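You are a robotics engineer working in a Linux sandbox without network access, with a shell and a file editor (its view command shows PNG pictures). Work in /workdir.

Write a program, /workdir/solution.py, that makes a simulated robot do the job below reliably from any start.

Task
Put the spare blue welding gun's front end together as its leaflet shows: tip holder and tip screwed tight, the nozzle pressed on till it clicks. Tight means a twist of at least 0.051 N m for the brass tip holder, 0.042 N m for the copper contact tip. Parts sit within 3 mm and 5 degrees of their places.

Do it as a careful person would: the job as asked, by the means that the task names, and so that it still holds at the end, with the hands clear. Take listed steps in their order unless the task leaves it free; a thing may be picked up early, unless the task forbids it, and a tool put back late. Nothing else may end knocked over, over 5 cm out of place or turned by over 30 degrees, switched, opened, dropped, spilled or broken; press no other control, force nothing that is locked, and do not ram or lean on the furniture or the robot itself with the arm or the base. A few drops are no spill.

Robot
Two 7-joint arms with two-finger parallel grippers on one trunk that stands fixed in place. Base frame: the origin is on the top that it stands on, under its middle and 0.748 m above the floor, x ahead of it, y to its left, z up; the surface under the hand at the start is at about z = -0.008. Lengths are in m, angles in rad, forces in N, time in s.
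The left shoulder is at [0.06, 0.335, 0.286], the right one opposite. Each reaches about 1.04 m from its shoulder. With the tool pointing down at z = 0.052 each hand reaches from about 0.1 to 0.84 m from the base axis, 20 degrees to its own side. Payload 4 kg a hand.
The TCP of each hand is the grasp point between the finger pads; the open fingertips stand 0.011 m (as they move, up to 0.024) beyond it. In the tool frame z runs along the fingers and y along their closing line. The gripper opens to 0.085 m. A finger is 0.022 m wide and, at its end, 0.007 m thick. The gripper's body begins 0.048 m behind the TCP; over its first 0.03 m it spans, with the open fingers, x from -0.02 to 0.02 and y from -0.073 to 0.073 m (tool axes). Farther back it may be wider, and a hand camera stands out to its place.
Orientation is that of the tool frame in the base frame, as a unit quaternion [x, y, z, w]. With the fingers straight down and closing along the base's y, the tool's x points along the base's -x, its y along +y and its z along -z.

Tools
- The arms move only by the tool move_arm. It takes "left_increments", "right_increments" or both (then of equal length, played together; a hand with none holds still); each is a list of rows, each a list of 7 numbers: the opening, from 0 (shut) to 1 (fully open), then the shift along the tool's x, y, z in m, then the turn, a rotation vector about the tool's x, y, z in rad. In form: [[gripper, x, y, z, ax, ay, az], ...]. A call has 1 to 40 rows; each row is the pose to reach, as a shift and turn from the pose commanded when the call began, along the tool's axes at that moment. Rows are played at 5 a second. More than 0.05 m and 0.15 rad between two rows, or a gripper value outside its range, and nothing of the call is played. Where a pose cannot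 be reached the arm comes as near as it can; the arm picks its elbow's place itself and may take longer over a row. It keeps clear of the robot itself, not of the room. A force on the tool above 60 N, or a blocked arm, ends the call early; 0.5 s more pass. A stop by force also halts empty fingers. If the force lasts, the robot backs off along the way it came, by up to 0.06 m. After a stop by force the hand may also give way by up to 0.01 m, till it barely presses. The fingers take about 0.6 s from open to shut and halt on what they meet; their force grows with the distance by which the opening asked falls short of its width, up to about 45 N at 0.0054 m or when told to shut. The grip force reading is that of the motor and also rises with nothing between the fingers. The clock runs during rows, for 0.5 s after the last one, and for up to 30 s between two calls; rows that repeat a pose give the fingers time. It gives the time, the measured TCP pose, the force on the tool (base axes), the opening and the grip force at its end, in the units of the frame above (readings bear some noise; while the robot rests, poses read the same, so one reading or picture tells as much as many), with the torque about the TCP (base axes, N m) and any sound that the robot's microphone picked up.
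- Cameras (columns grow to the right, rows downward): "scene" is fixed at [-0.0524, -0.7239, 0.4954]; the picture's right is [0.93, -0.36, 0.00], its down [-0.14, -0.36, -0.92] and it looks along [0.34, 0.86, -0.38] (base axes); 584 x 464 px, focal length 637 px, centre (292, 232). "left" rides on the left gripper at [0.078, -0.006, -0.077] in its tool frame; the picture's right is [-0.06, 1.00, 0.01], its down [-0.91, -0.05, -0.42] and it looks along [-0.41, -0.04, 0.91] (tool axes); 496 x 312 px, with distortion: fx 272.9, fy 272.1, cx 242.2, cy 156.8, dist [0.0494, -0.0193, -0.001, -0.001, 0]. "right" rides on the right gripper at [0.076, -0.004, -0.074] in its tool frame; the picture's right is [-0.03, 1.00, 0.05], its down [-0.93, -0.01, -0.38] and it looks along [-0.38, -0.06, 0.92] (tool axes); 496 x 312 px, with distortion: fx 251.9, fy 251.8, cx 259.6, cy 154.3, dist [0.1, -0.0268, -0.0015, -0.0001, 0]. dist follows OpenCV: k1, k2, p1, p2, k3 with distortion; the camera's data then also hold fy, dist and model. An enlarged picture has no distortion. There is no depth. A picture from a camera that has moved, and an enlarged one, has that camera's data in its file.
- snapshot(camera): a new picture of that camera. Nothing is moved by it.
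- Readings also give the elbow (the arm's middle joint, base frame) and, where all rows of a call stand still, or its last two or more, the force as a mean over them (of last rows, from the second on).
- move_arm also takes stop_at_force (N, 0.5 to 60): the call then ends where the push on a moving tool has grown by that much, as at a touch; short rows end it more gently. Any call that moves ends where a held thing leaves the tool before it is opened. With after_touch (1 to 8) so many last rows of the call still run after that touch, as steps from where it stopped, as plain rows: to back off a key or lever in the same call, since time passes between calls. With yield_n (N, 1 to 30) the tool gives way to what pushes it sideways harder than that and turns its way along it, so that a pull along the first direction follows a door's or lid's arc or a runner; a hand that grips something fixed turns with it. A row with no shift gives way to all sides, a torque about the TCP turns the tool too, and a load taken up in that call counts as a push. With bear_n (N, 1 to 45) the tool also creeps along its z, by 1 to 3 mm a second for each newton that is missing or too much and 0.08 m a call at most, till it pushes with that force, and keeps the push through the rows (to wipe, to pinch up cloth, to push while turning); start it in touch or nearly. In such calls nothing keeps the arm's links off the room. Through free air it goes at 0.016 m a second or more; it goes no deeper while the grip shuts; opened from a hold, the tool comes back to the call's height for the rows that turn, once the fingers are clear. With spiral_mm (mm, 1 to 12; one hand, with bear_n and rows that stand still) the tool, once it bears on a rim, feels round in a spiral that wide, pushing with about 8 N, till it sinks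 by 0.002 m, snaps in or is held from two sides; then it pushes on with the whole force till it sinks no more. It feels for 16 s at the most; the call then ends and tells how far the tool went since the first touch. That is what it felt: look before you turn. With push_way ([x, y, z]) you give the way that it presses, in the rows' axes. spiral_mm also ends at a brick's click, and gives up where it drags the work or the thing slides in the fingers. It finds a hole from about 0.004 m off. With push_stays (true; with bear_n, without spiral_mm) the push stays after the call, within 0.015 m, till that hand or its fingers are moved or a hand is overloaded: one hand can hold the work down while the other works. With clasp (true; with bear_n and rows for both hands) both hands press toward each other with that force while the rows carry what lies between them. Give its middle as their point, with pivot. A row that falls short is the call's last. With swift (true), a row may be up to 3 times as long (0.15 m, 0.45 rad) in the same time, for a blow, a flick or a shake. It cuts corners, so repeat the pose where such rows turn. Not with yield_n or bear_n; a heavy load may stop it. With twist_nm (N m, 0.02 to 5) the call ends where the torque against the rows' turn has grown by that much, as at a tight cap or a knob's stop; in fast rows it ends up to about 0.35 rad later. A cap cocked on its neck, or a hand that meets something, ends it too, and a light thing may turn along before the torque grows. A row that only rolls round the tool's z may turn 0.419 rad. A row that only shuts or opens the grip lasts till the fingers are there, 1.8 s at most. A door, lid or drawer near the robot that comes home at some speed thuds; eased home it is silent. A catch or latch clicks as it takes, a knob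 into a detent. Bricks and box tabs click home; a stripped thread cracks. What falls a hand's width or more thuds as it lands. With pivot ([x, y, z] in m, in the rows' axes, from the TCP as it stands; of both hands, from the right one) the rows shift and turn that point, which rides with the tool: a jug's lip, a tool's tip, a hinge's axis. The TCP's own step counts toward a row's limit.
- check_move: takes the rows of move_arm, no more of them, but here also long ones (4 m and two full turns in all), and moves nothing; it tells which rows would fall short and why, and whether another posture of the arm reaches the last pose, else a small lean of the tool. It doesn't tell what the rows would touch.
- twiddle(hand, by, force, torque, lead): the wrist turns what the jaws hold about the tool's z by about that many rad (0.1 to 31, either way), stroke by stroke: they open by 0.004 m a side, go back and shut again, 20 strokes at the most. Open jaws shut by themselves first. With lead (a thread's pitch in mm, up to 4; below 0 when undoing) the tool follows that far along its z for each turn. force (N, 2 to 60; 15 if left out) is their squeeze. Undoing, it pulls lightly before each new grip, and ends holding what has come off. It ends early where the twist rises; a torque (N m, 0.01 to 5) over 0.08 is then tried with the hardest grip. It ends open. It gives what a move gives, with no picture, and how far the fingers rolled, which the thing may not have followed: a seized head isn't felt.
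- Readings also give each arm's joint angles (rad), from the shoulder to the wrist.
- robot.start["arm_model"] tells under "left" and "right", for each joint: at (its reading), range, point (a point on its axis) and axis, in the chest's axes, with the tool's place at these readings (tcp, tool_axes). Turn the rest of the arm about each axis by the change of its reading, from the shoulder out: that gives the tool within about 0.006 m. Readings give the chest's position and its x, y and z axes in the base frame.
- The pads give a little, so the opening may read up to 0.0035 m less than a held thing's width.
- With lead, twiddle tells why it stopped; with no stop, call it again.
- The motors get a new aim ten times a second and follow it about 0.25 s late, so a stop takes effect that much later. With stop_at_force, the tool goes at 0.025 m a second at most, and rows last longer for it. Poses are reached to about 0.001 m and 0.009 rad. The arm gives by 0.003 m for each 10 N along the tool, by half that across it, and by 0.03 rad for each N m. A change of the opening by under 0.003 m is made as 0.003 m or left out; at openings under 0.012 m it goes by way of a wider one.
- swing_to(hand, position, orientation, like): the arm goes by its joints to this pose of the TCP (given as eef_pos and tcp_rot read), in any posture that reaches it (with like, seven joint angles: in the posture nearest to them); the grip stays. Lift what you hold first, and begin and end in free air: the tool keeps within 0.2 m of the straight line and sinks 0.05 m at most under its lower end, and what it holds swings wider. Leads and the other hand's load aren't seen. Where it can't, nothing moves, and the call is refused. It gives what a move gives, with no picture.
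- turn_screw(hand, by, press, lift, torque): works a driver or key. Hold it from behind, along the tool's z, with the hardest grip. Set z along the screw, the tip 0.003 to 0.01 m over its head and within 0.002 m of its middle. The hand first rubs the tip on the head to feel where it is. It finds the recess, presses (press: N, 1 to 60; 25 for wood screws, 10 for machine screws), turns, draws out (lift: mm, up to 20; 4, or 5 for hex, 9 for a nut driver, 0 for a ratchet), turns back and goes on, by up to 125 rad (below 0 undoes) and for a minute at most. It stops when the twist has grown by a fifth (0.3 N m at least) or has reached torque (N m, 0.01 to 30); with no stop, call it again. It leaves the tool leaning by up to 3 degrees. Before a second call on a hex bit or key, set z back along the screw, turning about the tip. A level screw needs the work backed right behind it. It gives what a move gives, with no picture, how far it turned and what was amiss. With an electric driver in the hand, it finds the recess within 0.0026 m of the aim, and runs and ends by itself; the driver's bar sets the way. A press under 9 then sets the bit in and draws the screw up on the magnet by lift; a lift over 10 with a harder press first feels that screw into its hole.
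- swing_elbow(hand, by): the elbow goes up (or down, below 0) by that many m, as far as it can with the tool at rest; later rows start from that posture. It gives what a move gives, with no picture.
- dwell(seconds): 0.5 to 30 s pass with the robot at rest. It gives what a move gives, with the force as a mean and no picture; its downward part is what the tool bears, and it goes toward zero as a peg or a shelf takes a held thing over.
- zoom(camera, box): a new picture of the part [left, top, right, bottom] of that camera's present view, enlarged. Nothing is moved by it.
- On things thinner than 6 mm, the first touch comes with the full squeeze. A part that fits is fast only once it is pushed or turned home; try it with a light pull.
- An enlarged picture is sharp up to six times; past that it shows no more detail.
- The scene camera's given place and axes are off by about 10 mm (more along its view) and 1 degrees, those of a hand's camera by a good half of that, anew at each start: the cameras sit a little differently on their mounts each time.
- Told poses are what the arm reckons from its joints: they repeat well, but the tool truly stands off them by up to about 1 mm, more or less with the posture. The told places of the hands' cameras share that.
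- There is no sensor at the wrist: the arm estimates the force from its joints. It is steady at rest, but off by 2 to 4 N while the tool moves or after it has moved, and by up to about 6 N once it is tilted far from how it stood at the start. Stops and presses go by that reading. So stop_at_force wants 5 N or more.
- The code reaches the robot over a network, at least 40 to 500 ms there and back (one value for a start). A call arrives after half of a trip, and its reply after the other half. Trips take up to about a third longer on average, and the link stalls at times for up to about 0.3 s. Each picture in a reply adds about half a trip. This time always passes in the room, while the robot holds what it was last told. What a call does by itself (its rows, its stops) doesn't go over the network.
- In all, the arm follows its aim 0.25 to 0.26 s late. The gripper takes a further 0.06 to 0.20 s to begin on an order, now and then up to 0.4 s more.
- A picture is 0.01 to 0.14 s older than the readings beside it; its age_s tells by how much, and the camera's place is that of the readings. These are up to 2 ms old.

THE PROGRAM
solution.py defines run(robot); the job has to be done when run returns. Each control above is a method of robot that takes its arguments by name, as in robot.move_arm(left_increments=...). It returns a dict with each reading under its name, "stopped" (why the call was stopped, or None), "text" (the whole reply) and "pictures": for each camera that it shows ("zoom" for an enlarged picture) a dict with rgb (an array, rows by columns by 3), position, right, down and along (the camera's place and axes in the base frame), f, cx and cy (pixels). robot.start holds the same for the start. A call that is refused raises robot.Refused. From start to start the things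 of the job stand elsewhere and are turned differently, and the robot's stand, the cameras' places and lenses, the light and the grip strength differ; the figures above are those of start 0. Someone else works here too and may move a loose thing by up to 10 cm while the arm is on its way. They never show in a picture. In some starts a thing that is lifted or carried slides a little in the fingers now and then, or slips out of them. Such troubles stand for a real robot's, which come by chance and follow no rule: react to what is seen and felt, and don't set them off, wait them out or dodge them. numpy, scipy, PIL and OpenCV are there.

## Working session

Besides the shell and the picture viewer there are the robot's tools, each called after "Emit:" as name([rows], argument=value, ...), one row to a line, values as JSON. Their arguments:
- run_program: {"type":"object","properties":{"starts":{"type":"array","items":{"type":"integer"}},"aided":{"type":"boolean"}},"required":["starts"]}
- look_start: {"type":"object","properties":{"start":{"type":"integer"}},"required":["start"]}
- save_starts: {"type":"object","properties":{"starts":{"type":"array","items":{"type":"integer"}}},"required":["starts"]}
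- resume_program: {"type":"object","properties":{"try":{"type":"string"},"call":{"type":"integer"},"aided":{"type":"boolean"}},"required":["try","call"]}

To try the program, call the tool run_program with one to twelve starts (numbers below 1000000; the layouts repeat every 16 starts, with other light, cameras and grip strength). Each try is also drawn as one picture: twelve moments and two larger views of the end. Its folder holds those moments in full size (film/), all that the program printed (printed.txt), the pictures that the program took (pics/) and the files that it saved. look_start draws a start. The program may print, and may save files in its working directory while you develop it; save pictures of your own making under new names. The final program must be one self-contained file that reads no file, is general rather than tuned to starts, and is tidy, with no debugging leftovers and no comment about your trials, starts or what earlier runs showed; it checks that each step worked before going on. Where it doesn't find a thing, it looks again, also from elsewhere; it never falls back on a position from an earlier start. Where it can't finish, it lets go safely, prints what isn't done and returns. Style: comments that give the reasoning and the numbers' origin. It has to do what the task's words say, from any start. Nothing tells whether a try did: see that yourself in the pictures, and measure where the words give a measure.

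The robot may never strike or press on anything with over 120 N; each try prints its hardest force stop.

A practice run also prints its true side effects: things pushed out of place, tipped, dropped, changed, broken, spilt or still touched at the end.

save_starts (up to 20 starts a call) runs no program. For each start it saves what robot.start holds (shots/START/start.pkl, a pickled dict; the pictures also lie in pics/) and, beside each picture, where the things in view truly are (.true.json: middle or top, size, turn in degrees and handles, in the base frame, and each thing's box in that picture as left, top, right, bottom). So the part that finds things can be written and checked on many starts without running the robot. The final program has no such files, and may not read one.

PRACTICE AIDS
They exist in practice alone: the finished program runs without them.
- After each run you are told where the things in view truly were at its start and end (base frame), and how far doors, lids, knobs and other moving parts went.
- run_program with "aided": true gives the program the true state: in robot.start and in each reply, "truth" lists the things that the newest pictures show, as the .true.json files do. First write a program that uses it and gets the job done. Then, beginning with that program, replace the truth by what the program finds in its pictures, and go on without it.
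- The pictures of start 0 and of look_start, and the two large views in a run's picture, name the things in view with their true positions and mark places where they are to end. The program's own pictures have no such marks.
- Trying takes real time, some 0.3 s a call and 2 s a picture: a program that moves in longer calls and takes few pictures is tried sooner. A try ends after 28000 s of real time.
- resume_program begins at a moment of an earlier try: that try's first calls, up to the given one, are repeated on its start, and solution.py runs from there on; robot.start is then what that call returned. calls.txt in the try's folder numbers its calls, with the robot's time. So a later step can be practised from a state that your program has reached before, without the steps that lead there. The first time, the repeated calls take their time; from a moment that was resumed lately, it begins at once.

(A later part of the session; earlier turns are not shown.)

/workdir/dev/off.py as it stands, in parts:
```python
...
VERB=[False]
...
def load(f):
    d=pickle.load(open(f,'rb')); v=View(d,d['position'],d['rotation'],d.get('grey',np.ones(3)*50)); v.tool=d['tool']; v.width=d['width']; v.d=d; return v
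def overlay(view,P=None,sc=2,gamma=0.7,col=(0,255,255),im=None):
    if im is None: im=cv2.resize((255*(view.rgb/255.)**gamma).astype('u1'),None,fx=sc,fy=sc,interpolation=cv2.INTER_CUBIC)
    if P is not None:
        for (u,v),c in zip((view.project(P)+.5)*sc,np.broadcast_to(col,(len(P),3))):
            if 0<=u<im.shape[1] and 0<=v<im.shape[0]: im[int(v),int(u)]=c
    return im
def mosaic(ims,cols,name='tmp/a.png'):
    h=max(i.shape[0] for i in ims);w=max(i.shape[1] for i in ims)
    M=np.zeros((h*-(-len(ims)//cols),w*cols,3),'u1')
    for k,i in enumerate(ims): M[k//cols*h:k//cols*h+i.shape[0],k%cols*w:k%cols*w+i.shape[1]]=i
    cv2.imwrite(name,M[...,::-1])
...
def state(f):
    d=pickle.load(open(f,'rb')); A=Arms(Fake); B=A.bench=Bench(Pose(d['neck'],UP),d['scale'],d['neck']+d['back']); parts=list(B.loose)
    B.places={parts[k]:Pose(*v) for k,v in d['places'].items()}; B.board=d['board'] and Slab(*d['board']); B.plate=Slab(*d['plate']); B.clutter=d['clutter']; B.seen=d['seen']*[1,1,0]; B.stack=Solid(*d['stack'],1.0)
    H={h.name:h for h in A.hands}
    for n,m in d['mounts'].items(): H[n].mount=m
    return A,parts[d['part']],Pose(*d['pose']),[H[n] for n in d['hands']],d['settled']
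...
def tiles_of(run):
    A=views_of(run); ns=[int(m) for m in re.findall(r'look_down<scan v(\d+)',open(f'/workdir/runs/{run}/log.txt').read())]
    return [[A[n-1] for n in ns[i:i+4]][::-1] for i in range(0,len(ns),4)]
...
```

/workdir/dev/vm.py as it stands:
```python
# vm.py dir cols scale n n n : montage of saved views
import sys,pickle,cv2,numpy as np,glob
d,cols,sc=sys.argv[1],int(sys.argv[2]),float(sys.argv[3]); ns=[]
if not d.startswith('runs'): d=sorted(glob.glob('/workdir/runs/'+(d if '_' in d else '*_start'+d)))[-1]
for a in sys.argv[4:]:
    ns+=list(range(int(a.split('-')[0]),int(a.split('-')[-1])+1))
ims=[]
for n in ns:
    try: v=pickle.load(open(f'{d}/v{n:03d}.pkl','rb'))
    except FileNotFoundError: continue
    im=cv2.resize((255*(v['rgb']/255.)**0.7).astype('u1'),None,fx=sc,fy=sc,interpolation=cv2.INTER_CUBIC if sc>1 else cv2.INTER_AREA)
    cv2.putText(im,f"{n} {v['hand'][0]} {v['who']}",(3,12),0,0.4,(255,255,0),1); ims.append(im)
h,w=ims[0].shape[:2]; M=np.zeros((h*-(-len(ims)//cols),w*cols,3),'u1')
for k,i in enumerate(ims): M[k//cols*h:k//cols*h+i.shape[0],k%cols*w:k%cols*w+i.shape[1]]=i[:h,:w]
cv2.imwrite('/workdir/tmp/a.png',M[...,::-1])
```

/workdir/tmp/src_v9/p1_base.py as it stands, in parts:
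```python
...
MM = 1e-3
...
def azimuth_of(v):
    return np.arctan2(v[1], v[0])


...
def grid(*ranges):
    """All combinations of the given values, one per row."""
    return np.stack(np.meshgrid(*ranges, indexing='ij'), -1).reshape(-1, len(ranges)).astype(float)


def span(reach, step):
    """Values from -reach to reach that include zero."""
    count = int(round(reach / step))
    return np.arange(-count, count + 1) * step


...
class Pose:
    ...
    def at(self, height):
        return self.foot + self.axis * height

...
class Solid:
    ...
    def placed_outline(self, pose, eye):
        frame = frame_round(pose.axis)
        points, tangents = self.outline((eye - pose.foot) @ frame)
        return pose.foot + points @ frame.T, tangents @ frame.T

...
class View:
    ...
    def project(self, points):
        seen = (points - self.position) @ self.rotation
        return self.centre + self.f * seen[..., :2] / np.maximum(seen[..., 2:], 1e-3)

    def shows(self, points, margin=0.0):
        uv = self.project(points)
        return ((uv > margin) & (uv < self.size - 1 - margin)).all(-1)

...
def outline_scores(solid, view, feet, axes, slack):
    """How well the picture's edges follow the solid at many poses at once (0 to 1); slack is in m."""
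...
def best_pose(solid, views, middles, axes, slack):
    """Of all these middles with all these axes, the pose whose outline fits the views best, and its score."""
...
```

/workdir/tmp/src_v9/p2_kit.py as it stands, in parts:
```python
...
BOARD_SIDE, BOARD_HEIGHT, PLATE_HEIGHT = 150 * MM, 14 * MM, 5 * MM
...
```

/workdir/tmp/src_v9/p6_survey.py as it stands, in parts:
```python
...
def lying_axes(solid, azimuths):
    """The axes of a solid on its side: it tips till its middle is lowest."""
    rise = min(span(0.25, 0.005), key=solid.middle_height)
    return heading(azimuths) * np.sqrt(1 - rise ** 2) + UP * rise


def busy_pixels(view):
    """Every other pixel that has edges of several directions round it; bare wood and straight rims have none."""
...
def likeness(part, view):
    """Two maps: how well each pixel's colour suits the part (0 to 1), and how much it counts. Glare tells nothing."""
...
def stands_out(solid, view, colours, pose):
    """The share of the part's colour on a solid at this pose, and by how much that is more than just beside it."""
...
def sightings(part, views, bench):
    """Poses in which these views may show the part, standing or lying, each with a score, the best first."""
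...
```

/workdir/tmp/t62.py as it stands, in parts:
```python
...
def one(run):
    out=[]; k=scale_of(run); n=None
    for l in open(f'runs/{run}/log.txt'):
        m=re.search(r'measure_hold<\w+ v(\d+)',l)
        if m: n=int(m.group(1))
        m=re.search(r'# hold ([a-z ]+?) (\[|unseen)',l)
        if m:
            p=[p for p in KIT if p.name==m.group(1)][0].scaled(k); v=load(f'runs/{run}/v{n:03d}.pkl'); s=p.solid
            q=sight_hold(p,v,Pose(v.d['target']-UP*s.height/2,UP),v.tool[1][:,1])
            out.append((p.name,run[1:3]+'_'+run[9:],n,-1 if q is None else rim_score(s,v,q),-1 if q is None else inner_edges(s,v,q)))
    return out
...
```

```bash
cd /workdir && cat src/p4_bench.py
```

```text
# ---------------------------------------------------------------- the bench
GRAZE = 1 * MM    # floors count as this much lower, since a fingertip may well brush them
TALL = 0.12       # the tallest loose things of the kits next door


def balls(points, radius):
    """Obstacles are kept as rows of x, y, z and a radius."""
    return np.c_[points, np.broadcast_to(radius, len(points))]


def rod(start, end, radius):
    count = int(np.linalg.norm(np.subtract(end, start)) / (0.4 * radius)) + 2
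    return balls(np.linspace(start, end, count), radius)


def skin(solid, pose):
    """Points all over a turned body, 3 mm apart or less."""
    heights = np.arange(solid.outer[0, 1], solid.height, 3 * MM)
    rims = np.vstack([solid.outer, solid.bore, np.c_[solid.radius_at(heights), heights]])
    points = rims[:, None, :1] * heading(np.arange(24) * np.pi / 12) + rims[:, None, 1:] * UP
    return pose.foot + points.reshape(-1, 3) @ frame_round(pose.axis).T


def apart_from(points, known):
    """The measured points that don't belong to a known surface. Their heights are half as good as their places."""
    return points[cKDTree(known * [1, 1, 0.5]).query(points * [1, 1, 0.5])[0] > 7 * MM]


@dataclass(frozen=True)
class Slab:
    """A flat block on the bench: the middle of its top, its turn and its half sides."""
    top: np.ndarray
    azimuth: float
    half: np.ndarray

    def outside(self, points):
        """How far points lie beyond its sides, seen from above; below zero over it."""
        return (np.abs((points - self.top) @ turn(UP * self.azimuth))[..., :2] - self.half).max(-1)

    def shifted(self, shift):
        return replace(self, top=self.top + shift)

    def rim(self, count=100):
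        corners = np.array([(1, 1, 0), (-1, 1, 0), (-1, -1, 0), (1, -1, 0), (1, 1, 0)]) * [*self.half, 0]
        corners = self.top + corners @ turn(UP * self.azimuth).T
        points = np.linspace(corners[:-1], corners[1:], count, endpoint=False)
        return points.reshape(-1, 3), np.tile(unit(np.diff(corners, axis=0)), (count, 1))

    def fitted(self, views):
        """The slab shifted onto the edges in these views, and the share of its rim that lies on edges."""
        def outline_of(x, view):
            points, tangents = Slab(self.top + x[:3], self.azimuth + x[3], self.half).rim()
            return points, tangents, lambda d: points + d[:3] + np.cross(UP * d[3], points - self.top)

        x, support = fit_edges(outline_of, views, [2 * MM, 2 * MM, 0.5 * MM, 0.01], np.array([2.5, 2, 1.5, 1.5]) * MM)
        return Slab(self.top + x[:3] * [1, 1, 0], self.azimuth + x[3], self.half), support

    def surface(self):
        inner = grid(span(self.half[0] - 5 * MM, 9 * MM), span(self.half[1] - 5 * MM, 9 * MM), [0])
        return np.vstack([self.rim()[0], self.top + inner @ turn(UP * self.azimuth).T])


class Bench:
    """What has been seen: the gun, the board, the loose parts and whatever else stands about."""

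    def __init__(self, neck, scale, handle):
        self.neck, self.scale = neck, scale
        self.level = neck.foot[2] - FLANGE_HEIGHT * scale
        # A bare wall shows no edges to measure. It rises some 0.44 m behind the gun, so the hands stop short of that.
        self.limit = neck.foot[0] + 0.37
        self.stack = NECK.scaled(scale)
        self.loose = [part.scaled(scale) for part in KIT]
        self.places, self.board = {}, None
        self.peg_solids = [peg.scaled(scale) for peg in (MIDDLE_PEG, PEG)]
        self.setbacks = {part: [] for part in self.loose}    # places where a part could not be had
        self.clutter, self.seen = np.zeros((0, 3)), np.zeros((0, 3))
        self.backward = unit((handle - neck.foot) * [1, 1, 0])
        # The search for the parts starts from the bench in front of the gun.
        self.middle = (neck.foot - 0.1 * self.backward) * [1, 1, 0] + UP * self.level

        def at(back, down):
            return neck.foot + (self.backward * back - UP * down) * scale * MM

        # Swan neck, handle and clamp (mm back from the flange and down), and the plate that they stand on.
        self.gun = np.vstack([rod(at(0, 8), at(2, 17), 8 * MM), rod(at(2, 17), at(12, 29), 8 * MM),
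                              rod(at(12, 29), at(50, 48), 8 * MM), rod(at(60, 53), at(142, 92), 22 * MM)])
        self.plate = Slab(at(67, 0) + UP * (PLATE_HEIGHT - FLANGE_HEIGHT) * scale, azimuth_of(self.backward),
                          np.array([88, 35]) * scale * MM)

    def floor_under(self, points, margin=0.0):
        """The height of whatever is there to stand on, with the slabs taken wider by margin."""
        floor = np.full(np.shape(points)[:-1], self.level)
        for slab in filter(None, (self.plate, self.board)):
            floor = np.where(slab.outside(points) < margin, slab.top[2], floor)
        return floor

    def rebase(self, part):
        """Take the floors' heights from a part just measured, since the arm's own error changes with its posture."""
        pose = self.places[part]
        rise = UP * (part.floor(pose) - self.floor_under(pose.at(part.solid.height / 2)))
        if abs(self.level + rise[2] + FLANGE_HEIGHT * self.scale - self.neck.foot[2]) < 4 * MM:
            self.level, self.clutter = self.level + rise[2], self.clutter + rise
            self.plate, self.board = self.plate.shifted(rise), self.board and self.board.shifted(rise)

    def pegs(self):
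        """Solid and pose of the board's pegs, three by three, but for those that a part stands on."""
        sites = grid(span(1, 1), span(1, 1), [0]) * PEG_PITCH * self.scale if self.board else ()
        pegs = [(self.peg_solids[bool(site.any())], Pose(self.board.top + turn(UP * self.board.azimuth) @ site, UP))
                for site in sites]
        feet = [pose.foot for pose in self.places.values() if pose.axis[2] > 0.7]
        return [peg for peg in pegs if all(np.linalg.norm((peg[1].foot - foot)[:2]) > 6 * MM for foot in feet)]

    def fit_pegs(self, views, reach, step):
        """Shift the board till its pegs lie on those in the views: a part may lie right against one."""
        shifts = grid(span(reach, step), span(reach, step), [0])
        scores = sum(np.maximum(outline_scores(solid, view, pose.foot + shifts, UP, step / 2), 0) / len(views)
                     for view in views for solid, pose in self.pegs())
        note('pegs', scores.max(), shifts[scores.argmax()] * 1e3)
        if scores.max() > 0.2:
            self.board = self.board.shifted(shifts[scores.argmax()])

    def taken(self, point):
        """Whether a known part stands or lies at this point."""
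        return any(np.linalg.norm((pose.at(height) - point)[:2]) < part.solid.radius
                   for part, pose in self.places.items() for height in np.linspace(0.2, 0.8, 4) * part.solid.height)

    def doubts(self, part, point):
        """After two setbacks at one place, the thing there may only look like the part."""
        return sum(np.linalg.norm(point - place) < 10 * MM for place in self.setbacks[part]) > 1

    def give_up(self, part, why):
        """Forget where a part is. Gives the trouble to raise."""
        self.setbacks[part].append(self.places.pop(part).at(part.solid.height / 2))
        return Lost(why, self.setbacks[part][-1])

    def lift(self, part):
        """A part has been gripped: forget its place, and the clutter that it made there."""
        self.clutter = apart_from(self.clutter, skin(part.solid, self.places.pop(part)))

    def take_in(self, views, replaced=TALL / 2, entered=TALL):
        """Forget the old clutter up to one height wherever all these views reach, and enter theirs up to another.

        Tall things are easily missed in one look, so as a rule they are kept.
        """
        if not views:
            return
        spots = grid(np.arange(-0.1, 1, 0.02), span(1, 0.02), [0])
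        for height in (self.level, self.level + TALL):
            spots = spots[in_all(views, spots + UP * height, 4)]
        self.seen = np.unique(np.vstack([self.seen, spots]), axis=0)
        stale = in_all(views, self.clutter, 30) & (self.clutter[:, 2] < self.level + replaced)
        fresh = edge_cloud(views, self.level)
        self.clutter = np.vstack([self.clutter[~stale], fresh[fresh[:, 2] < self.level + entered]])

    def strays(self):
        """The clutter's points that none of the known things accounts for."""
        # Heights scatter by 2 mm, and twice that on shadows and wood grain.
        floor = np.maximum(self.floor_under(self.clutter, 8 * MM), self.level + 2 * MM)
        points = self.clutter[self.clutter[:, 2] > floor + 3 * MM]
        # Edges that the gun hides in some of the views come out high over its plate.
        points = points[(self.plate.outside(points) > 15 * MM) | (points[:, 2] < self.level + TALL / 2)]
        known = [skin(self.stack, self.neck)] + [skin(part.solid, pose) for part, pose in self.places.items()]
        points = apart_from(points, np.vstack(known))
        for solid, pose in self.pegs():
            points = points[np.linalg.norm(points - pose.foot, axis=1) > solid.height + 5 * MM]
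        gaps = np.linalg.norm(points[:, None] - self.gun[:, :3], axis=2) - self.gun[:, 3]
        return points[gaps.min(1, initial=1) > 6 * MM]

    def unseen(self):
        """Posts as tall as a leaflet, where the bench ahead of the robot hasn't been looked at."""
        posts = grid(np.arange(0.2, 0.85, 0.06), span(0.9, 0.06), [0])
        if not len(self.seen):
            return np.zeros((0, 4))
        gap = cKDTree(self.seen).query(posts)[0]
        posts = posts[(gap > 0.06) & (gap < 0.2)]
        return balls(np.vstack([posts + UP * (self.level + z) for z in (0.04, 0.11, 0.18, 0.25)]), 0.04)

    def obstacles(self, without=None):
        """Everything in the way but one part; the stack on the neck is left out with without=NECK."""
        things = [skin(part.solid, pose) for part, pose in self.places.items() if part is not without]
        things += [skin(*peg) for peg in self.pegs()]
        things += [slab.surface() - UP * GRAZE for slab in filter(None, (self.plate, self.board))]
        if without is not NECK:
            things.append(skin(self.stack, self.neck))
        # The cameras see less of the bench's width the higher up, so tall things count as wider.
        strays = self.strays()
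        radius = 1 * MM + 0.12 * np.maximum(strays[:, 2] - self.level - 0.05, 0)
        return np.vstack([balls(np.vstack(things), 0.3 * MM), self.gun, balls(strays, radius), self.unseen()])


def bulk(hand, width, load=None):
    """The hand's boxes, and one more round the part that it holds."""
    if load is None:
        return hand.boxes(width)
    held = skin(load[0].solid, load[1])
    low, high = held.min(0), held.max(0)
    return np.vstack([hand.boxes(width), [low[0], high[0], low[1], high[1], high[2], 5 * MM]])


class Space:
    """Tells how much room a hand has among obstacles."""
    HAND_LENGTH = 0.37

    def __init__(self, obstacles, level, limit):
        self.points, self.radii = obstacles[:, :3].astype(np.float32), obstacles[:, 3]
        self.level, self.limit = level, limit

    def _gaps(self, boxes, position, rotation, margin):
        """Which obstacles are near the hand, and the gap between each box and each of those."""
        x, y, z = rotation.T.astype(np.float32) @ (self.points - position.astype(np.float32)).T
        reach = self.radii + margin + 20 * MM
        near = (z < boxes[:, 4].max() + reach) & (np.abs(y) < 0.085 + reach) & (np.abs(x - 0.02) < 0.085 + reach)
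        near &= z > -self.HAND_LENGTH - reach
        x, y, z = x[near], y[near], z[near]
        x0, x1, y0, y1, front, _ = boxes.T[..., None]
        beyond = np.maximum([np.maximum(x0 - x, x - x1), np.maximum(y0 - y, y - y1), z - front], 0)
        return near, np.sqrt((beyond ** 2).sum(0)) - self.radii[near]

    def room(self, boxes, position, rotation, margin=0.0):
        """The tightest gap of any box less the margin, as a share of the room wished for that box."""
        gaps = self._gaps(boxes, position, rotation, margin)[1].min(1, initial=1)
        x0, x1, y0, y1, front, wish = boxes.T
        for (a, b, c), height in ((rotation[2], position[2] - self.level), (-rotation[0], self.limit - position[0])):
            lowest = np.minimum(a * x0, a * x1) + np.minimum(b * y0, b * y1) + np.minimum(c * front, -c * self.HAND_LENGTH)
            gaps = np.minimum(gaps, height + lowest)
        return float(((gaps - margin) / wish).min())

    def disprove(self, boxes, position, rotation):
        """The hand is at this pose and touches nothing, so the obstacles that reach into it aren't there."""
        near, gaps = self._gaps(boxes, position, rotation, 0.0)
        false = np.flatnonzero(near)[gaps.min(0) < 0]
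        self.points, self.radii = np.delete(self.points, false, 0), np.delete(self.radii, false)

    def clears_forearm(self, hand, joints):
        elbow, _, wrist = hand.forward(joints)[2][3:6]
        tall = self.points[:, 2] + self.radii > min(elbow[2], wrist[2]) - 0.07
        offsets, along = self.points[tall] - wrist, elbow - wrist
        offsets = offsets - np.clip(offsets @ along / (along @ along), 0, 1)[:, None] * along
        return bool((np.linalg.norm(offsets, axis=1) - self.radii[tall] > 0.06).all())


class Arms:
    """Both hands. One works at a time, while the other waits out at its side."""
    HIGH = 0.36    # TCP height that clears the leaflets, the tallest things here (under 0.29 m)

    def __init__(self, robot):
        self.link = Link(robot)
        self.hands = [Hand(self.link, 'left'), Hand(self.link, 'right')]
        self.bench, self.at_work = None, list(self.hands)

    def other(self, hand):
        return self.hands[hand is self.hands[0]]

    @staticmethod
    def waiting_pose(hand):
        side = np.sign(hand.shoulder[1])
        return hand.shoulder * [1, 1, 0] + 0.38 * heading(side * 1.1) + UP * 0.42, tool_frame(side * 1.1)

    def space(self, hand, without=None):
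        """The bench with the robot itself: this arm's base, the waiting arm, and the post and its clamp."""
        own, other = hand.shoulder, self.other(hand).shoulder
        fixed = [rod(own * [1, 1, 0], own, 0.068), rod(other * [1, 1, 0], other + UP * 0.4, 0.068),
                 rod([0, 0, 0], [0, 0, 0.05], 0.058), rod([0, 0, 0.08], [0.05, 0, 0.08], 0.036),
                 rod([0, 0, 0.1], [-0.1, 0, 0.7], 0.03)]
        things = self.bench.obstacles(without)
        things = things[np.linalg.norm(things[:, None, :2] - [own[:2], other[:2]], axis=2).min(1) > 0.06]
        return Space(np.vstack([things, *fixed]), self.bench.level - GRAZE, self.bench.limit + 0.02)

    def withdraw(self, hand):
        self.travel(hand, *self.waiting_pose(hand), alone=False)
        self.at_work = [other for other in self.at_work if other is not hand]

    def travel(self, hand, position, rotation, opening=None, alone=True):
        """Up, across and down to a pose, no higher than the things in between call for."""
        if alone:
            if self.other(hand) in self.at_work:
                self.withdraw(self.other(hand))
            self.at_work = [hand]
        if opening is not None:
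            hand.move(opening=opening, hold=3)
        hand.denied.append((position, rotation))
        try:
            up, first, last = self.route(hand, position, rotation)
            if np.linalg.norm(up - hand.aim[0]) > 2 * MM:
                hand.move(up, hand.forward(first)[1], hold=0)
            hand.swing(last)
            hand.move(position, rotation)
        except Lost:
            hand.denied.pop()
            raise
        if np.linalg.norm(hand.pose[0] - position) > 5 * MM:
            raise Trouble('the arm fell short of its goal')
        hand.denied.pop()

    def route(self, hand, position, rotation):
        """The place to rise to, the joint angles there, and those over the goal to swing to."""
        goal = hand.posture(position, rotation, 0.0)
        if goal is None:
            raise Trouble('the place is out of reach')
        if self.bench is None:
            return hand.aim[0], None, goal
        ends = (*hand.aim, hand.reading('joint angles'), -0.2), (position, rotation, goal, 0.0)
        space, boxes = self.space(hand), bulk(hand, max(hand.opening, hand.width), hand.load)
        lowest, options = min(hand.aim[0][2], position[2]), []
        for height in np.arange(lowest, max(lowest, self.HIGH + 0.08) + 0.01, 0.03):
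            (up, first, leaving), (over, last, arriving) = (self.way_up(hand, space, boxes, *end, height) for end in ends)
            if first is None or last is None:
                continue
            across = 1.0
            stages = hand.stages(first, last)
            for joints in np.vstack([np.linspace(a, b, int(np.abs(b - a).max() / 0.06) + 2) for a, b in zip(stages, stages[1:])]):
                place, axes = hand.forward(joints)[:2]
                # Room to spare for a part that slides in the fingers, and more in mid swing.
                spare = 10 * MM + 0.12 * min(np.linalg.norm(place - up), np.linalg.norm(place - over), 0.2)
                across = min(across, space.room(boxes, place, axes, spare) if space.clears_forearm(hand, joints) else -9)
            options.append((min(across, 0) + min(leaving, 0) + min(arriving, 0), height, up, first, last))
            if across > 0:
                break
        if not options:
            raise Trouble('the arm finds no way there')
        if max(options, key=lambda option: option[:2])[0] < 0: note('TIGHT ROUTE', *max(options, key=lambda option: option[:2])[:2], across, leaving, arriving)
        return max(options, key=lambda option: option[:2])[2:]

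    @staticmethod
    def way_up(hand, space, boxes, position, rotation, joints, margin, height):
        """The roomiest way from a pose to that height: slanting from or to the shoulder, along the fingers, or straight up.

        Gives the place and the joint angles at its top, and the room along it.
        """
        rise, best = max(height - position[2], 0), (position, None, -np.inf)
        outward = unit((position - WRIST * rotation[:, 2] - hand.shoulder) * [1, 1, 0])
        for slant in (0.6 * outward, -1.2 * outward, -0.6 * outward, rotation[:, 2] / min(rotation[2, 2], -0.6), UP):
            top = position + rise * np.array([slant[0], slant[1], 1])
            raised = hand.posture(top, rotation, margin, joints)
            if raised is not None:
                room = min(space.room(boxes, place, rotation) for place in np.linspace(top, position, int(rise / 0.02) + 1))
                if min(room, 1) >= best[2]:
                    best = top, raised, min(room, 1)
        return best

    def views_round(self, hand, target, reach):
        """Pictures of a target from where the hand is and from up to two places beside, for depth. It comes back."""
        home, rotation = hand.aim
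        space, boxes = self.space(hand), bulk(hand, hand.width, hand.load)
        space.disprove(boxes, home, rotation)
        wanted, views = min(space.room(boxes, home, rotation), 1) - 0.1, []
        for shift in np.array([(-30, 40, 0), (-30, -40, 0), (0, 40, -10), (0, -40, -10), (-45, 0, -10),
                               (0, 25, -30), (0, -25, -30), (30, 0, 0), (0, 0, -50)]):
            place = home + rotation @ shift * MM
            way = np.vstack([np.linspace(hand.aim[0], place, 5), np.linspace(place, home, 4)])
            if (len(views) < 2 and hand.posture(place, rotation, 0.03) is not None
                    and all(space.room(boxes, point, rotation) >= wanted for point in way)):
                hand.move(place, hold=2)
                views.append(hand.look(target, reach))
        hand.move(home, hold=2)
        return [hand.look(target, reach), *views]
```

```bash
cd /workdir && ls runs | grep 043; grep -n "confirm nozzle\|TROUBLE\|DROPPED" runs/043_start163/log.txt | cut -c1-220 | head -30; echo; grep -n "confirm contact\|TROUBLE\|DROPPED\|measure contact\|hold contact" runs/043_start166/log.txt | cut -c1-220 | head -40
```

```text
043_start161
043_start162
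043_start163
043_start166
043_start169
043_start170
043_start172
043_start174
108:  # confirm nozzle 0 0.4605 0.9859 0.4326 [ 0.3572 -0.2964  0.0501] [0. 0. 1.] gap [-0.8 -0.4  0.1] tilt 0
248:  # TROUBLE spring it is no longer where it was seen
325:  # TROUBLE spring no grip bears a closer look
451:  # DROPPED tip holder [ 0.2123 -0.146   0.2323]
454:  # TROUBLE tip holder it slipped out of the fingers
498:  # TROUBLE tip holder swing_to was refused: it found no way there; nothing moved
683:  # DROPPED contact tip [ 0.3096 -0.3539  0.0579]
686:  # TROUBLE contact tip it slipped out of the fingers
801:  # DROPPED nozzle [ 0.3462 -0.2752  0.244 ]
804:  # TROUBLE nozzle it slipped out of the fingers
832:  # confirm nozzle 0 0.3174 0.9681 1.0 [ 0.2603 -0.4252  0.0027] [-0.1045  0.9945  0.    ] gap [ -27.7 -171.2  -17.3] tilt 90
834:  # confirm nozzle 0 0.2913 0.9539 1.0 [ 0.2318 -0.4263  0.0176] [-0.123   0.9874 -0.0997] gap [ -56.2 -172.3   -2.4] tilt 90
836:  # confirm nozzle 0 0.2257 0.9797 1.0 [ 0.3014 -0.4218  0.0182] [0.0453 0.999  0.    ] gap [  13.4 -167.8   -1.8] tilt 90
838:  # confirm nozzle 0 0.1999 0.9877 1.0 [ 0.3128 -0.2661  0.0085] [ 0.1294 -0.9916  0.    ] gap [ 24.8 -12.1 -11.5] tilt 90
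851:  # confirm nozzle 0 0.2358 0.9785 1.0 [ 0.2655 -0.4242  0.0181] [0.0602 0.9982 0.    ] gap [ -22.5 -170.2   -1.9] tilt 90
853:  # confirm nozzle 0 0.1886 0.9759 1.0 [ 0.3099 -0.2423  0.0085] [-0.1294  0.9916  0.    ] gap [ 21.9  11.7 -11.5] tilt 90
855:  # confirm nozzle 0 0.2026 0.9813 1.0 [ 0.3023 -0.4211  0.0227] [0.0347 0.9994 0.    ] gap [  14.3 -167.1    2.7] tilt 90
857:  # confirm nozzle 0 0.249 0.9946 1.0 [ 0.2389 -0.2472  0.0108] [-0.0597  0.9982  0.    ] gap [-49.1   6.8  -9.2] tilt 90
869:  # confirm nozzle 0 0.1461 0.9997 1.0 [ 0.4784 -0.3566  0.0085] [-0.1738 -0.9848  0.    ] gap [ 190.4 -102.6  -11.5] tilt 90
871:  # confirm nozzle 0 0.2724 0.766 1.0 [ 0.4913 -0.2309  0.0065] [0.0796 0.9968 0.    ] gap [203.3  23.1 -13.5] tilt 90
873:  # confirm nozzle 0 0.1818 1.0 1.0 [ 0.3847 -0.4165  0.0055] [-0.1541  0.9881  0.    ] gap [  96.7 -162.5  -14.5] tilt 90
875:  # confirm nozzle 0 0.2463 1.0 1.0 [ 0.3839 -0.3946  0.0004] [-0.0857  0.9768 -0.1962] gap [  95.9 -140.6  -19.6] tilt 90
887:  # confirm nozzle 0 0.1738 0.9956 1.0 [ 0.1037 -0.3394  0.0006] [ 0.0103 -0.9999  0.    ] gap [-184.3  -85.4  -19.4] tilt 90
889:  # confirm nozzle 0 0.1489 1.0 1.0 [ 0.238  -0.27    0.0079] [ 0.0547 -0.9985  0.    ] gap [-50.  -16.  -12.1] tilt 90
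891:  # confirm nozzle 0 0.1847 1.0 1.0 [ 0.2366 -0.2468  0.0079] [-0.0796  0.9968  0.    ] gap [-51.4   7.2 -12.1] tilt 90
893:  # confirm nozzle 0 0.1401 1.0 1.0 [ 0.2547 -0.2648  0.0072] [-0.1045  0.9945  0.    ] gap [-33.3 -10.8 -12.8] tilt 90
905:  # confirm nozzle 0 0.3499 0.9367 1.0 [ 0.2376 -0.5912  0.0043] [ 0.0597 -0.9982  0.    ] gap [ -50.4 -337.2  -15.7] tilt 90
907:  # confirm nozzle 0 0.3484 0.9658 1.0 [ 0.2411 -0.6203  0.0073] [ 0.0597 -0.9982  0.    ] gap [ -46.9 -366.3  -12.7] tilt 90
909:  # confirm nozzle 0 0.2749 0.9409 1.0 [ 0.2353 -0.5929  0.    ] [ 0.0597 -0.9982  0.    ] gap [ -52.7 -338.9  -20. ] tilt 90
911:  # confirm nozzle 0 0.3021 0.9556 1.0 [ 0.2769 -0.6212  0.0011] [-0.1045  0.9945  0.    ] gap [ -11.1 -367.2  -18.9] tilt 90

120:  # confirm contact tip 0 0.6244 0.8802 1.0 [0.2733 0.1038 0.0152] [0. 0. 1.] gap [ 1.3 -1.2  1.2] tilt 0
334:  # DROPPED tip holder [0.2773 0.1311 0.0597]
337:  # TROUBLE tip holder it slipped out of the fingers
354:  # confirm contact tip 0 0.5946 0.8832 1.0 [0.2743 0.1042 0.0145] [0. 0. 1.] gap [ 2.3 -0.8  0.5] tilt 0
486:  # measure contact tip 0.5431 [-1.4  0.6 -1.2] [0. 0. 1.] gap [ 0.9 -0.2 -0.7] tilt 0
496:  # DROPPED contact tip [0.2741 0.1063 0.0862]
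499:  # TROUBLE contact tip it slipped out of the fingers
526:  # confirm contact tip 0 0.3121 0.8933 1.0 [0.2516 0.1062 0.0099] [ 0.9955 -0.0949  0.    ] gap [ 1.6 -1.8 -1.1] tilt 90
541:  # confirm contact tip 0 0.377 0.812 1.0 [0.2508 0.1058 0.0071] [ 0.9976 -0.0699  0.    ] gap [ 0.8 -2.2 -3.9] tilt 90
553:  # measure contact tip 0.2787 [-2.2  1.6  3.3] [ 0.9955 -0.0949  0.    ] gap [-1.4 -0.6 -0.6] tilt 90
575:  # measure contact tip 0.2726 [0.  0.6 0. ] [ 0.9952 -0.0984  0.    ] gap [-1.5 -0.1 -0.3] tilt 90
597:  # hold contact tip [-4.2705  0.      8.2941] -0.0872 toolgap [-0.   0.5 -1.3] tilt 180
602:  # hold contact tip [0.3556 0.     0.3358] -0.0005 toolgap [-4.  -0.3  6.1] tilt 175
617:  # hold contact tip [0.858  0.     0.2639] -0.0021 toolgap [-4.2  0.2  7. ] tilt 175
621:  # hold contact tip [ 1.0418  0.     -0.1632] 0.007 toolgap [-4.8  0.5  7. ] tilt 175
638:  # hold contact tip [ 1.2596 -0.     -1.9823] 0.0375 toolgap [-4.8 -0.1  7.3] tilt 174
642:  # hold contact tip [ 0.2943  0.     -0.3741] 0.0085 toolgap [-3.9  0.3  6.9] tilt 174
647:  # TROUBLE contact tip it does not go onto the neck
667:  # measure contact tip 0.353 [ 6.2 -1.  -1.2] [-0.9855  0.1699  0.    ] gap [ 2.2 -1.  -0.6] tilt 90
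687:  # hold contact tip [ 2.4463  0.     -5.2876] 0.121 toolgap [ 1.5 -0.   0.5] tilt 179
692:  # hold contact tip [ 0.3226  0.     -0.4426] 0.0064 toolgap [ 3.7  0.1 -4.6] tilt 172
721:  # confirm contact tip 0 0.3709 0.8841 1.0 [0.2319 0.1572 0.0142] [0.0542 0.9935 0.0997] gap [ 2.9 -0.8  3.2] tilt 90
739:  # measure contact tip 0.2921 [-1.6 -2.8 -2.7] [0.0545 0.9985 0.    ] gap [ 1.3 -3.6  0.5] tilt 90
750:  # TROUBLE contact tip it slipped out of the fingers
774:  # confirm contact tip 0 0.2975 0.9273 1.0 [0.2054 0.088  0.0081] [ 0.4156 -0.9095  0.    ] gap [ 2.4 -1.  -2.9] tilt 90
776:  # confirm contact tip 0 0.2243 0.9023 1.0 [0.2034 0.0935 0.0116] [ 0.4605 -0.8876  0.    ] gap [0.4 4.5 0.6] tilt 90
796:  # confirm contact tip 0 0.5325 0.8706 1.0 [0.2046 0.0869 0.0103] [-0.4156  0.9095  0.    ] gap [ 1.6 -2.1 -0.7] tilt 90
814:  # measure contact tip 0.467 [0.  0.  0.9] [-0.4156  0.9095  0.    ] gap [ 1.6 -2.1  0.2] tilt 90
831:  # TROUBLE contact tip it slipped out of the fingers
866:  # confirm contact tip 0 0.3618 0.9231 1.0 [ 0.2606  0.2608 -0.0036] [ 0.809  -0.5878  0.    ] gap [ 0.6 -1.2 -0.6] tilt 90
884:  # measure contact tip 0.4152 [0.  0.6 0. ] [ 0.809  -0.5878  0.    ] gap [ 0.6 -0.6 -0.6] tilt 90
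912:  # measure contact tip 0.3094 [-1.8 -0.6  0.3] [ 0.9957 -0.0925  0.    ] gap [-1.8 -0.6 -0. ] tilt 90
935:  # hold contact tip [ 1.0161 -0.     -5.7143] -0.0423 toolgap [ 4.  -1.1 -0.8] tilt 180
940:  # hold contact tip [ 1.7485  0.     -2.358 ] -0.0036 toolgap [ 4.7 -1.6 -6. ] tilt 178
947:  # TROUBLE contact tip swing_to was refused: it found no way there; nothing moved
1010:  # confirm contact tip 0 0.5239 0.821 0.1041 [ 0.2505  0.6171 -0.0044] [-0.9398 -0.3418  0.    ] gap [ 1.5 -0.9 -1.4] tilt 90
1023:  # measure contact tip 0.5646 [-0.6  0.4  2.1] [-0.9398 -0.3418  0.    ] gap [ 0.9 -0.5  0.7] tilt 90
1043:  # hold contact tip [-1.0359 -0.      0.8615] -0.0079 toolgap [ 0.4 -0.1  0.6] tilt 1
1047:  # hold contact tip [-0.8638  0.     -0.0965] 0.0065 toolgap [-0.  -0.2  0.6] tilt 1
1105:  # DROPPED nozzle [0.315  0.1559 0.089 ]
```

```bash
cd /workdir && sed -n 520,556p runs/043_start166/log.txt | cut -c1-150; python3 dev/vm.py runs/043_start163 3 1.0 175-178 182 258
```

```text
420 776.4 move_ r look_down<scan  [263.5, 89.5, 359.8] F [0.0, 1.3, 0.3] w 85.1  
421 zoom r look_down<scan v137
  # pegs 1.5029 [0.8 0.  0. ]
422 zoom r confirm<scan v138
  # confirm nozzle 0 0.5504 0.9897 0.5458 [0.3177 0.1573 0.0457] [0. 0. 1.] gap [ 2.7 -1.7 -0.3] tilt 0
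423 zoom r confirm<scan v139
  # confirm contact tip 0 0.3121 0.8933 1.0 [0.2516 0.1062 0.0099] [ 0.9955 -0.0949  0.    ] gap [ 1.6 -1.8 -1.1] tilt 90
424 782.7 swing r travel<look_down  [330.7, 200.7, 359.8] F [-0.3, 1.4, 0.7] w 85.1  
425 783.7 move_ r travel<look_down  [330.5, 200.7, 360.1] F [-0.4, 1.5, 0.6] w 85.1  
426 785.0 move_ r look_down<scan  [330.5, 200.7, 360.0] F [-0.4, 1.1, 0.8] w 85.1  
427 zoom r look_down<scan v140
428 786.8 move_ r look_down<scan  [227.0, 213.0, 359.9] F [-0.6, 0.2, -0.2] w 85.1  
429 zoom r look_down<scan v141
430 788.6 move_ r look_down<scan  [267.3, 116.9, 359.5] F [-0.9, 1.5, -0.1] w 85.1  
431 zoom r look_down<scan v142
432 790.2 move_ r look_down<scan  [275.0, 177.3, 359.8] F [-0.1, 0.9, -0.4] w 85.1  
433 zoom r look_down<scan v143
  # pegs 1.7099 [1.6 0.8 0. ]
434 zoom r confirm<scan v144
  # confirm nozzle 0 0.5637 0.9984 0.7236 [0.3177 0.1577 0.0451] [0. 0. 1.] gap [ 2.7 -1.3 -0.9] tilt 0
435 zoom r confirm<scan v145
  # confirm contact tip 0 0.377 0.812 1.0 [0.2508 0.1058 0.0071] [ 0.9976 -0.0699  0.    ] gap [ 0.8 -2.2 -3.9] tilt 90
  # grasp contact tip right cost 10.1361 room 0.0339 w 0.0099 0.0214 az 2.8098 lean -0.3142 mid [ 4.6787 -0.1912 21.7795] False
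  # plan 15 True 5.4973
436 801.1 move_ r travel<pick_up  [275.1, 177.2, 359.9] F [-0.3, 0.8, -0.2] w 21.8  
437 810.2 swing r travel<pick_up  [234.5, 112.1, 286.6] F [-0.5, 0.9, -0.5] w 21.8  
438 812.8 move_ r travel<pick_up  [233.7, 111.2, 76.9] F [0.0, 0.9, -0.1] w 21.8  
439 814.5 move_ r views_round<measure_part  [247.8, 64.2, 85.8] F [-0.9, 1.4, 0.1] w 21.8  
440 zoom r views_round<measure_part v146
441 816.1 move_ r views_round<measure_part  [217.9, 74.4, 85.9] F [-0.4, 1.6, -0.8] w 21.8  
442 zoom r views_round<measure_part v147
443 817.7 move_ r views_round<measure_part  [234.1, 111.5, 76.8] F [-0.2, 1.2, 1.3] w 21.8  
444 zoom r views_round<measure_part v148
  # measure contact tip 0.2787 [-2.2  1.6  3.3] [ 0.9955 -0.0949  0.    ] gap [-1.4 -0.6 -0.6] tilt 90
  # pegs 0.6027 [-4.4 -0.8  0. ]
  # fitted gap [-1.5 -0.7 -0.3] tilt 90
  # grasp contact tip left cost 2.271 room 0.6968 w 0.0099 0.0179 az 3.0431 lean 0.0 mid [ 5.2313  0.     20.9855] True
```

View /workdir/tmp/a.png

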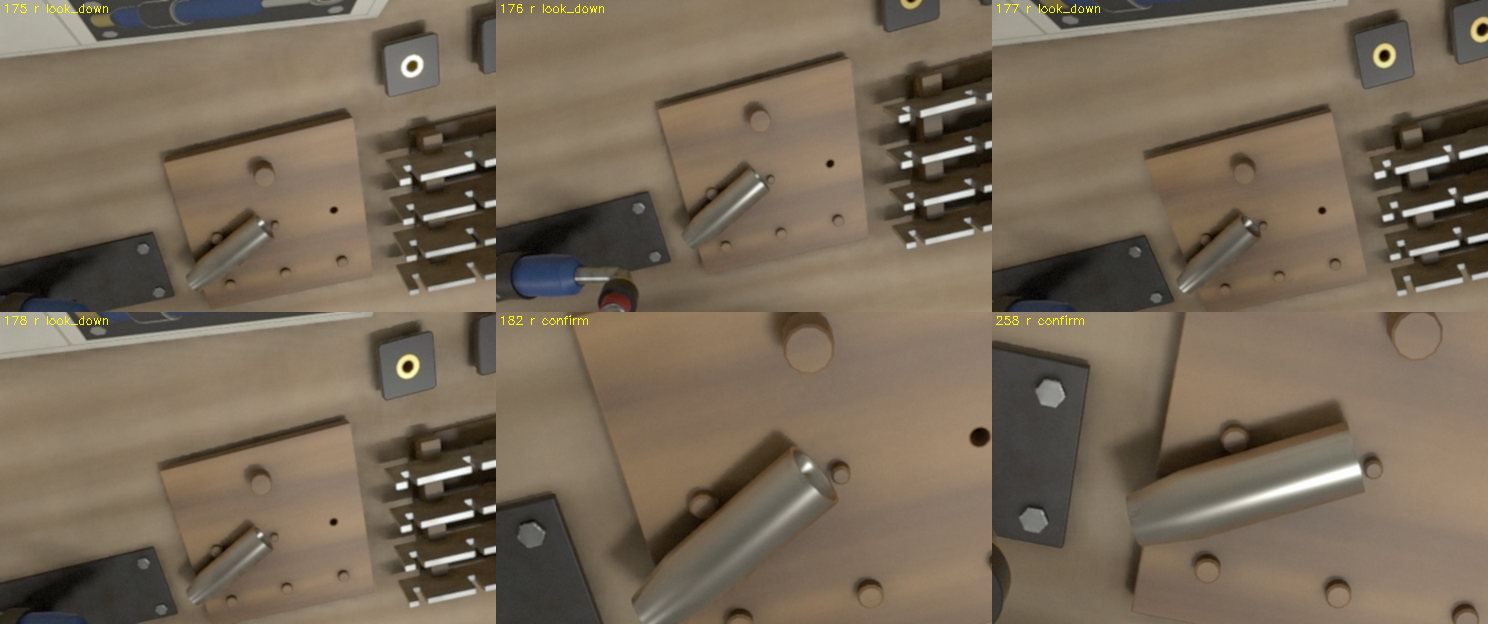

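```bash
cd /workdir && cat > tmp/t80.py <<'E'
exec(open('/workdir/dev/off.py').read())
run='043_start163'; A,part,pose,_,_=state(sorted(glob.glob(f'runs/{run}/g*.pkl'))[-1]); B=A.bench
part=[p for p in B.loose if p.name=='nozzle'][0]
T=tiles_of(run); 
c=np.array(T[-1][0].d['truth']['nozzle']['centre']); print(c,T[-1][0].d['truth']['nozzle'])
VERB[0]=True
for k,t in enumerate(T):
    if np.linalg.norm(np.array(t[0].d['truth'].get('nozzle',{'centre':[0,0,0]})['centre'])-c)<.003 and t[0].shows(c,30):
        t0=time.time(); S=sightings(part,t,B)
        print(k,round(time.time()-t0,1),[(i,round(s,2),((p.at(part.solid.height/2)-c)*1e3).round(0),p.axis.round(2)) for i,(s,p) in enumerate(S) if np.linalg.norm(p.at(part.solid.height/2)-c)<.025],[round(s,2) for s,p in S[:5]])
E
python3 tmp/t80.py
```

```text
[ 0.288 -0.254  0.02 ] {'name': 'gas nozzle', 'centre': [0.288, -0.254, 0.02], 'size': [0.026, 0.026, 0.086], 'yaw': -148.0, 'tilt': 90, 'foot_top_z': [0.004, 0.036], 'n': 2400}
29 3.3 [] [np.float64(0.23), np.float64(0.2), np.float32(0.19), np.float64(0.19), np.float64(0.19)]
38 3.0 [(1, np.float64(0.23), array([ 3.,  1., -9.]), array([ 0.62, -0.79,  0.  ])), (5, np.float64(0.17), array([ 12.,   9., -14.]), array([-0.56,  0.83,  0.  ]))] [np.float32(0.25), np.float64(0.23), np.float32(0.19), np.float64(0.18), np.float32(0.17)]
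39 3.0 [(1, np.float64(0.21), array([ 4.,  3., -9.]), array([ 0.5 , -0.87,  0.  ]))] [np.float64(0.23), np.float64(0.21), np.float64(0.2), np.float64(0.19), np.float32(0.17)]
69 2.5 [(10, np.float64(0.05), array([  4.,  11., -14.]), array([-0.31,  0.95,  0.  ]))] [np.float64(0.13), np.float32(0.13), np.float64(0.12), np.float64(0.11), np.float64(0.1)]
85 3.2 [(3, np.float64(0.02), array([ 4.,  2., -9.]), array([ 0.56, -0.83,  0.  ]))] [np.float32(0.02), np.float32(0.02), np.float32(0.02), np.float64(0.02), np.float32(0.01)]
86 3.2 [(0, np.float64(0.19), array([ 5.,  2., -9.]), array([ 0.5 , -0.87,  0.  ]))] [np.float64(0.19), np.float64(0.11), np.float32(0.1), np.float64(0.1), np.float32(0.09)]
104 2.8 [] [np.float32(0.02), np.float32(0.02), np.float32(0.02), np.float32(0.01), np.float32(0.01)]
119 3.9 [(0, np.float64(0.17), array([ 5.,  3., -9.]), array([ 0.5 , -0.87,  0.  ])), (2, np.float64(0.13), array([  7.,  -5., -14.]), array([ 0.56, -0.83,  0.  ])), (3, np.float64(0.11), array([ 10.,   7., -14.]), array([-0.5 ,  0.87,  0.  ])), (8, np.float64(0.07), array([ 6., 13.,  0.]), array([ 0.31, -0.95,  0.  ]))] [np.float64(0.17), np.float64(0.14), np.float64(0.13), np.float64(0.11), np.float32(0.11)]
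120 3.0 [(2, np.float64(0.12), array([7., 2., 0.]), array([ 0.5 , -0.87,  0.  ]))] [np.float64(0.13), np.float64(0.12), np.float64(0.12), np.float32(0.11), np.float64(0.11)]
```

```bash
cd /workdir && cat > tmp/t81.py <<'E'
exec(open('/workdir/dev/off.py').read())
run='043_start163'; A,part,pose,_,_=state(sorted(glob.glob(f'runs/{run}/g*.pkl'))[-1]); B=A.bench
part=[p for p in B.loose if p.name=='nozzle'][0]; s=part.solid
V=lambda n: load(f'runs/{run}/v{n:03d}.pkl')
t=[V(n) for n in (178,177,176,175)]; c=np.array([.288,-.254,.02])
for sg in (1,-1):
    az=azimuth_of(sg*np.array([-.53,.85]))
    p,sc=best_pose(s,t+[V(182),V(258)],c+grid(span(5,1),span(5,1),span(6,1.5))*MM,lying_axes(s,az+span(.1,.02)),.4*MM)
    print(sc,(p.at(s.height/2)-c)*1e3,p.axis)
    if sg==1: P=p
print('floors',B.level,B.level+BOARD_HEIGHT*B.scale+s.radius)
for sl in (.4,.9,1.5):
  print(sl,[round(float(outline_scores(s,v,P.foot[None],P.axis,sl*MM)[0]),2) for v in t])
  for da in (0,.03,.06,.1):
    print('  da',da,round(best_pose(s,t[:1],P.at(s.height/2)+grid(span(3,1),span(3,1),[0])*MM,lying_axes(s,[azimuth_of(P.axis)+da]),sl*MM)[1],2))
uv=busy_pixels(t[0]); m=t[0].project(P.at(s.height/2)); print('busy',np.linalg.norm(uv-m,axis=1).min(),len(uv))
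print([stands_out(s,v,likeness(part,v),P) for v in t])
mosaic([overlay(v,s.placed_outline(P,v.position)[0],sc=2) for v in (t[0],V(182))],2)
E
python3 tmp/t81.py
```

```text
0.3169420063495636 [-2.   0.  -1.5] [-0.5291  0.8486  0.    ]
0.1782127171754837 [ 5.   4.  -4.5] [ 0.579  -0.8153  0.    ]
floors -0.007628904519581453 0.020421210589476484
0.4 [0.29, 0.25, 0.3, 0.27]
  da 0 0.29
  da 0.03 0.23
  da 0.06 0.19
  da 0.1 0.19
0.9 [0.3, 0.26, 0.32, 0.28]
  da 0 0.3
  da 0.03 0.26
  da 0.06 0.22
  da 0.1 0.21
1.5 [0.3, 0.27, 0.33, 0.28]
  da 0 0.3
  da 0.03 0.28
  da 0.06 0.24
  da 0.1 0.23
busy 8.196509494293785 15917
[(np.float32(1.0), np.float32(0.006439388)), (np.float32(1.0), np.float32(0.013773918)), (np.float32(1.0), np.float32(0.014386356)), (np.float32(0.9986309), np.float32(0.011815727))]
```

View /workdir/tmp/a.png

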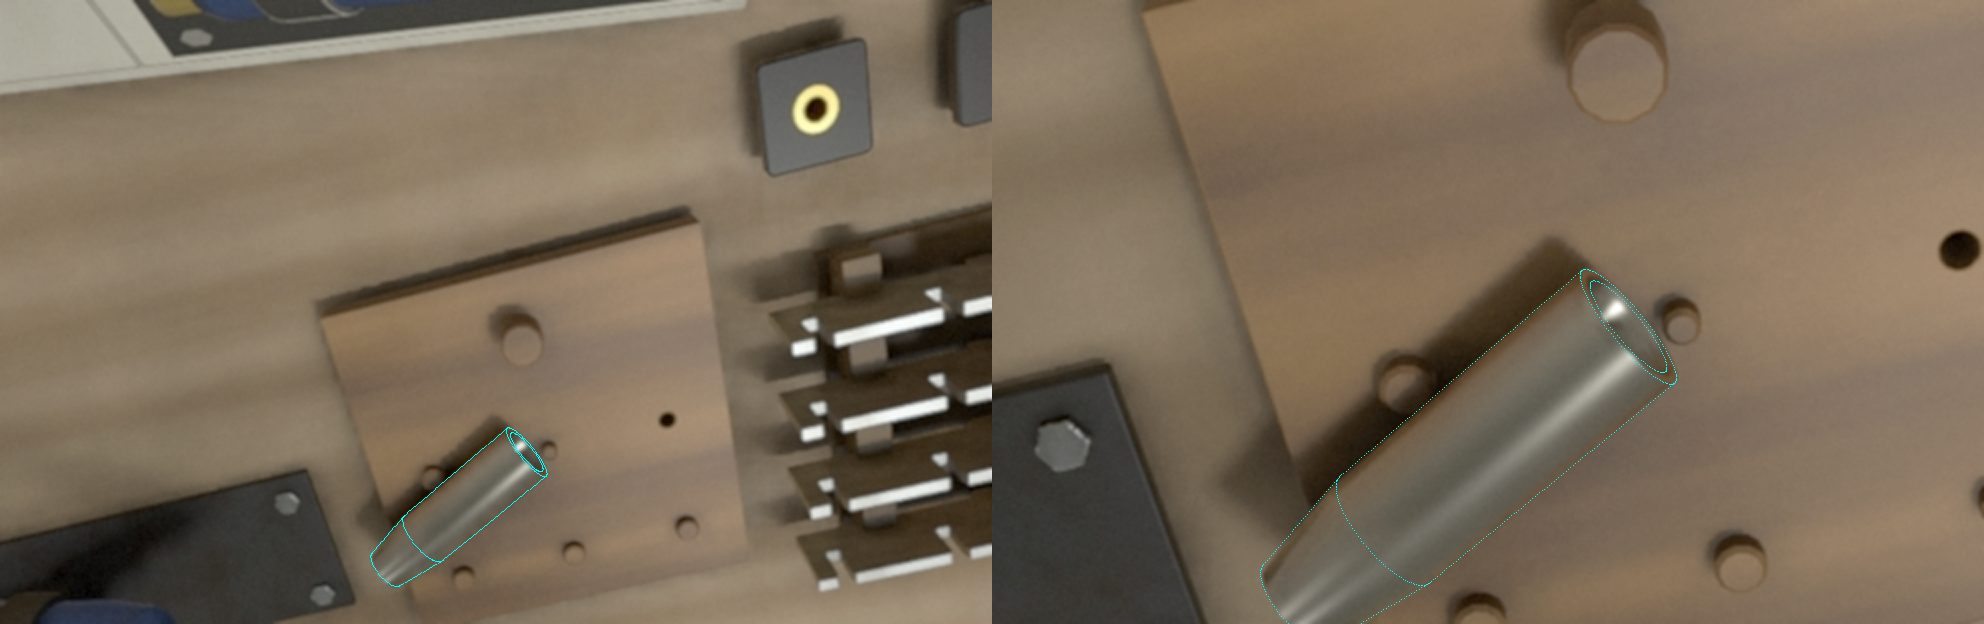

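```bash
cd /workdir && ls -d runs/0[2-4]*_start* | grep -v 043_ | wc -l; grep -h "TROUBLE" $(ls -d runs/03[3-9]*_start*/log.txt runs/04[0-2]*/log.txt) | sed 's/.*TROUBLE//' | cut -c1-70 | sort | uniq -c | sort -rn | head -40; ls -d runs/03[3-9]*_start* runs/04[0-2]* | wc -l; grep -l DROPPED runs/*/log.txt | wc -l; du -sh runs
```

```text
115
     11  insulator it does not go home
      9  diffuser it is nowhere to be seen
      7  heat shield it is no longer where it was seen
      7  diffuser the fingers did not close on it
      5  heat shield there is no room for the fingers round it
      3  heat shield it does not go home
      2  tip holder the fingers did not close on it
      2  tip holder it slipped out of the fingers
      1  tip holder it is nowhere to be seen
      1  tip holder it is no longer where it was seen
      1  spring it is no longer where it was seen
      1  insulator the fingers did not close on it
      1  insulator it slipped out of the fingers
      1  heat shield the fingers did not close on it
      1  heat shield it is nowhere to be seen
      1  diffuser it slipped out of the fingers
      1  contact tip it slipped out of the fingers
43
8
15G	runs
```

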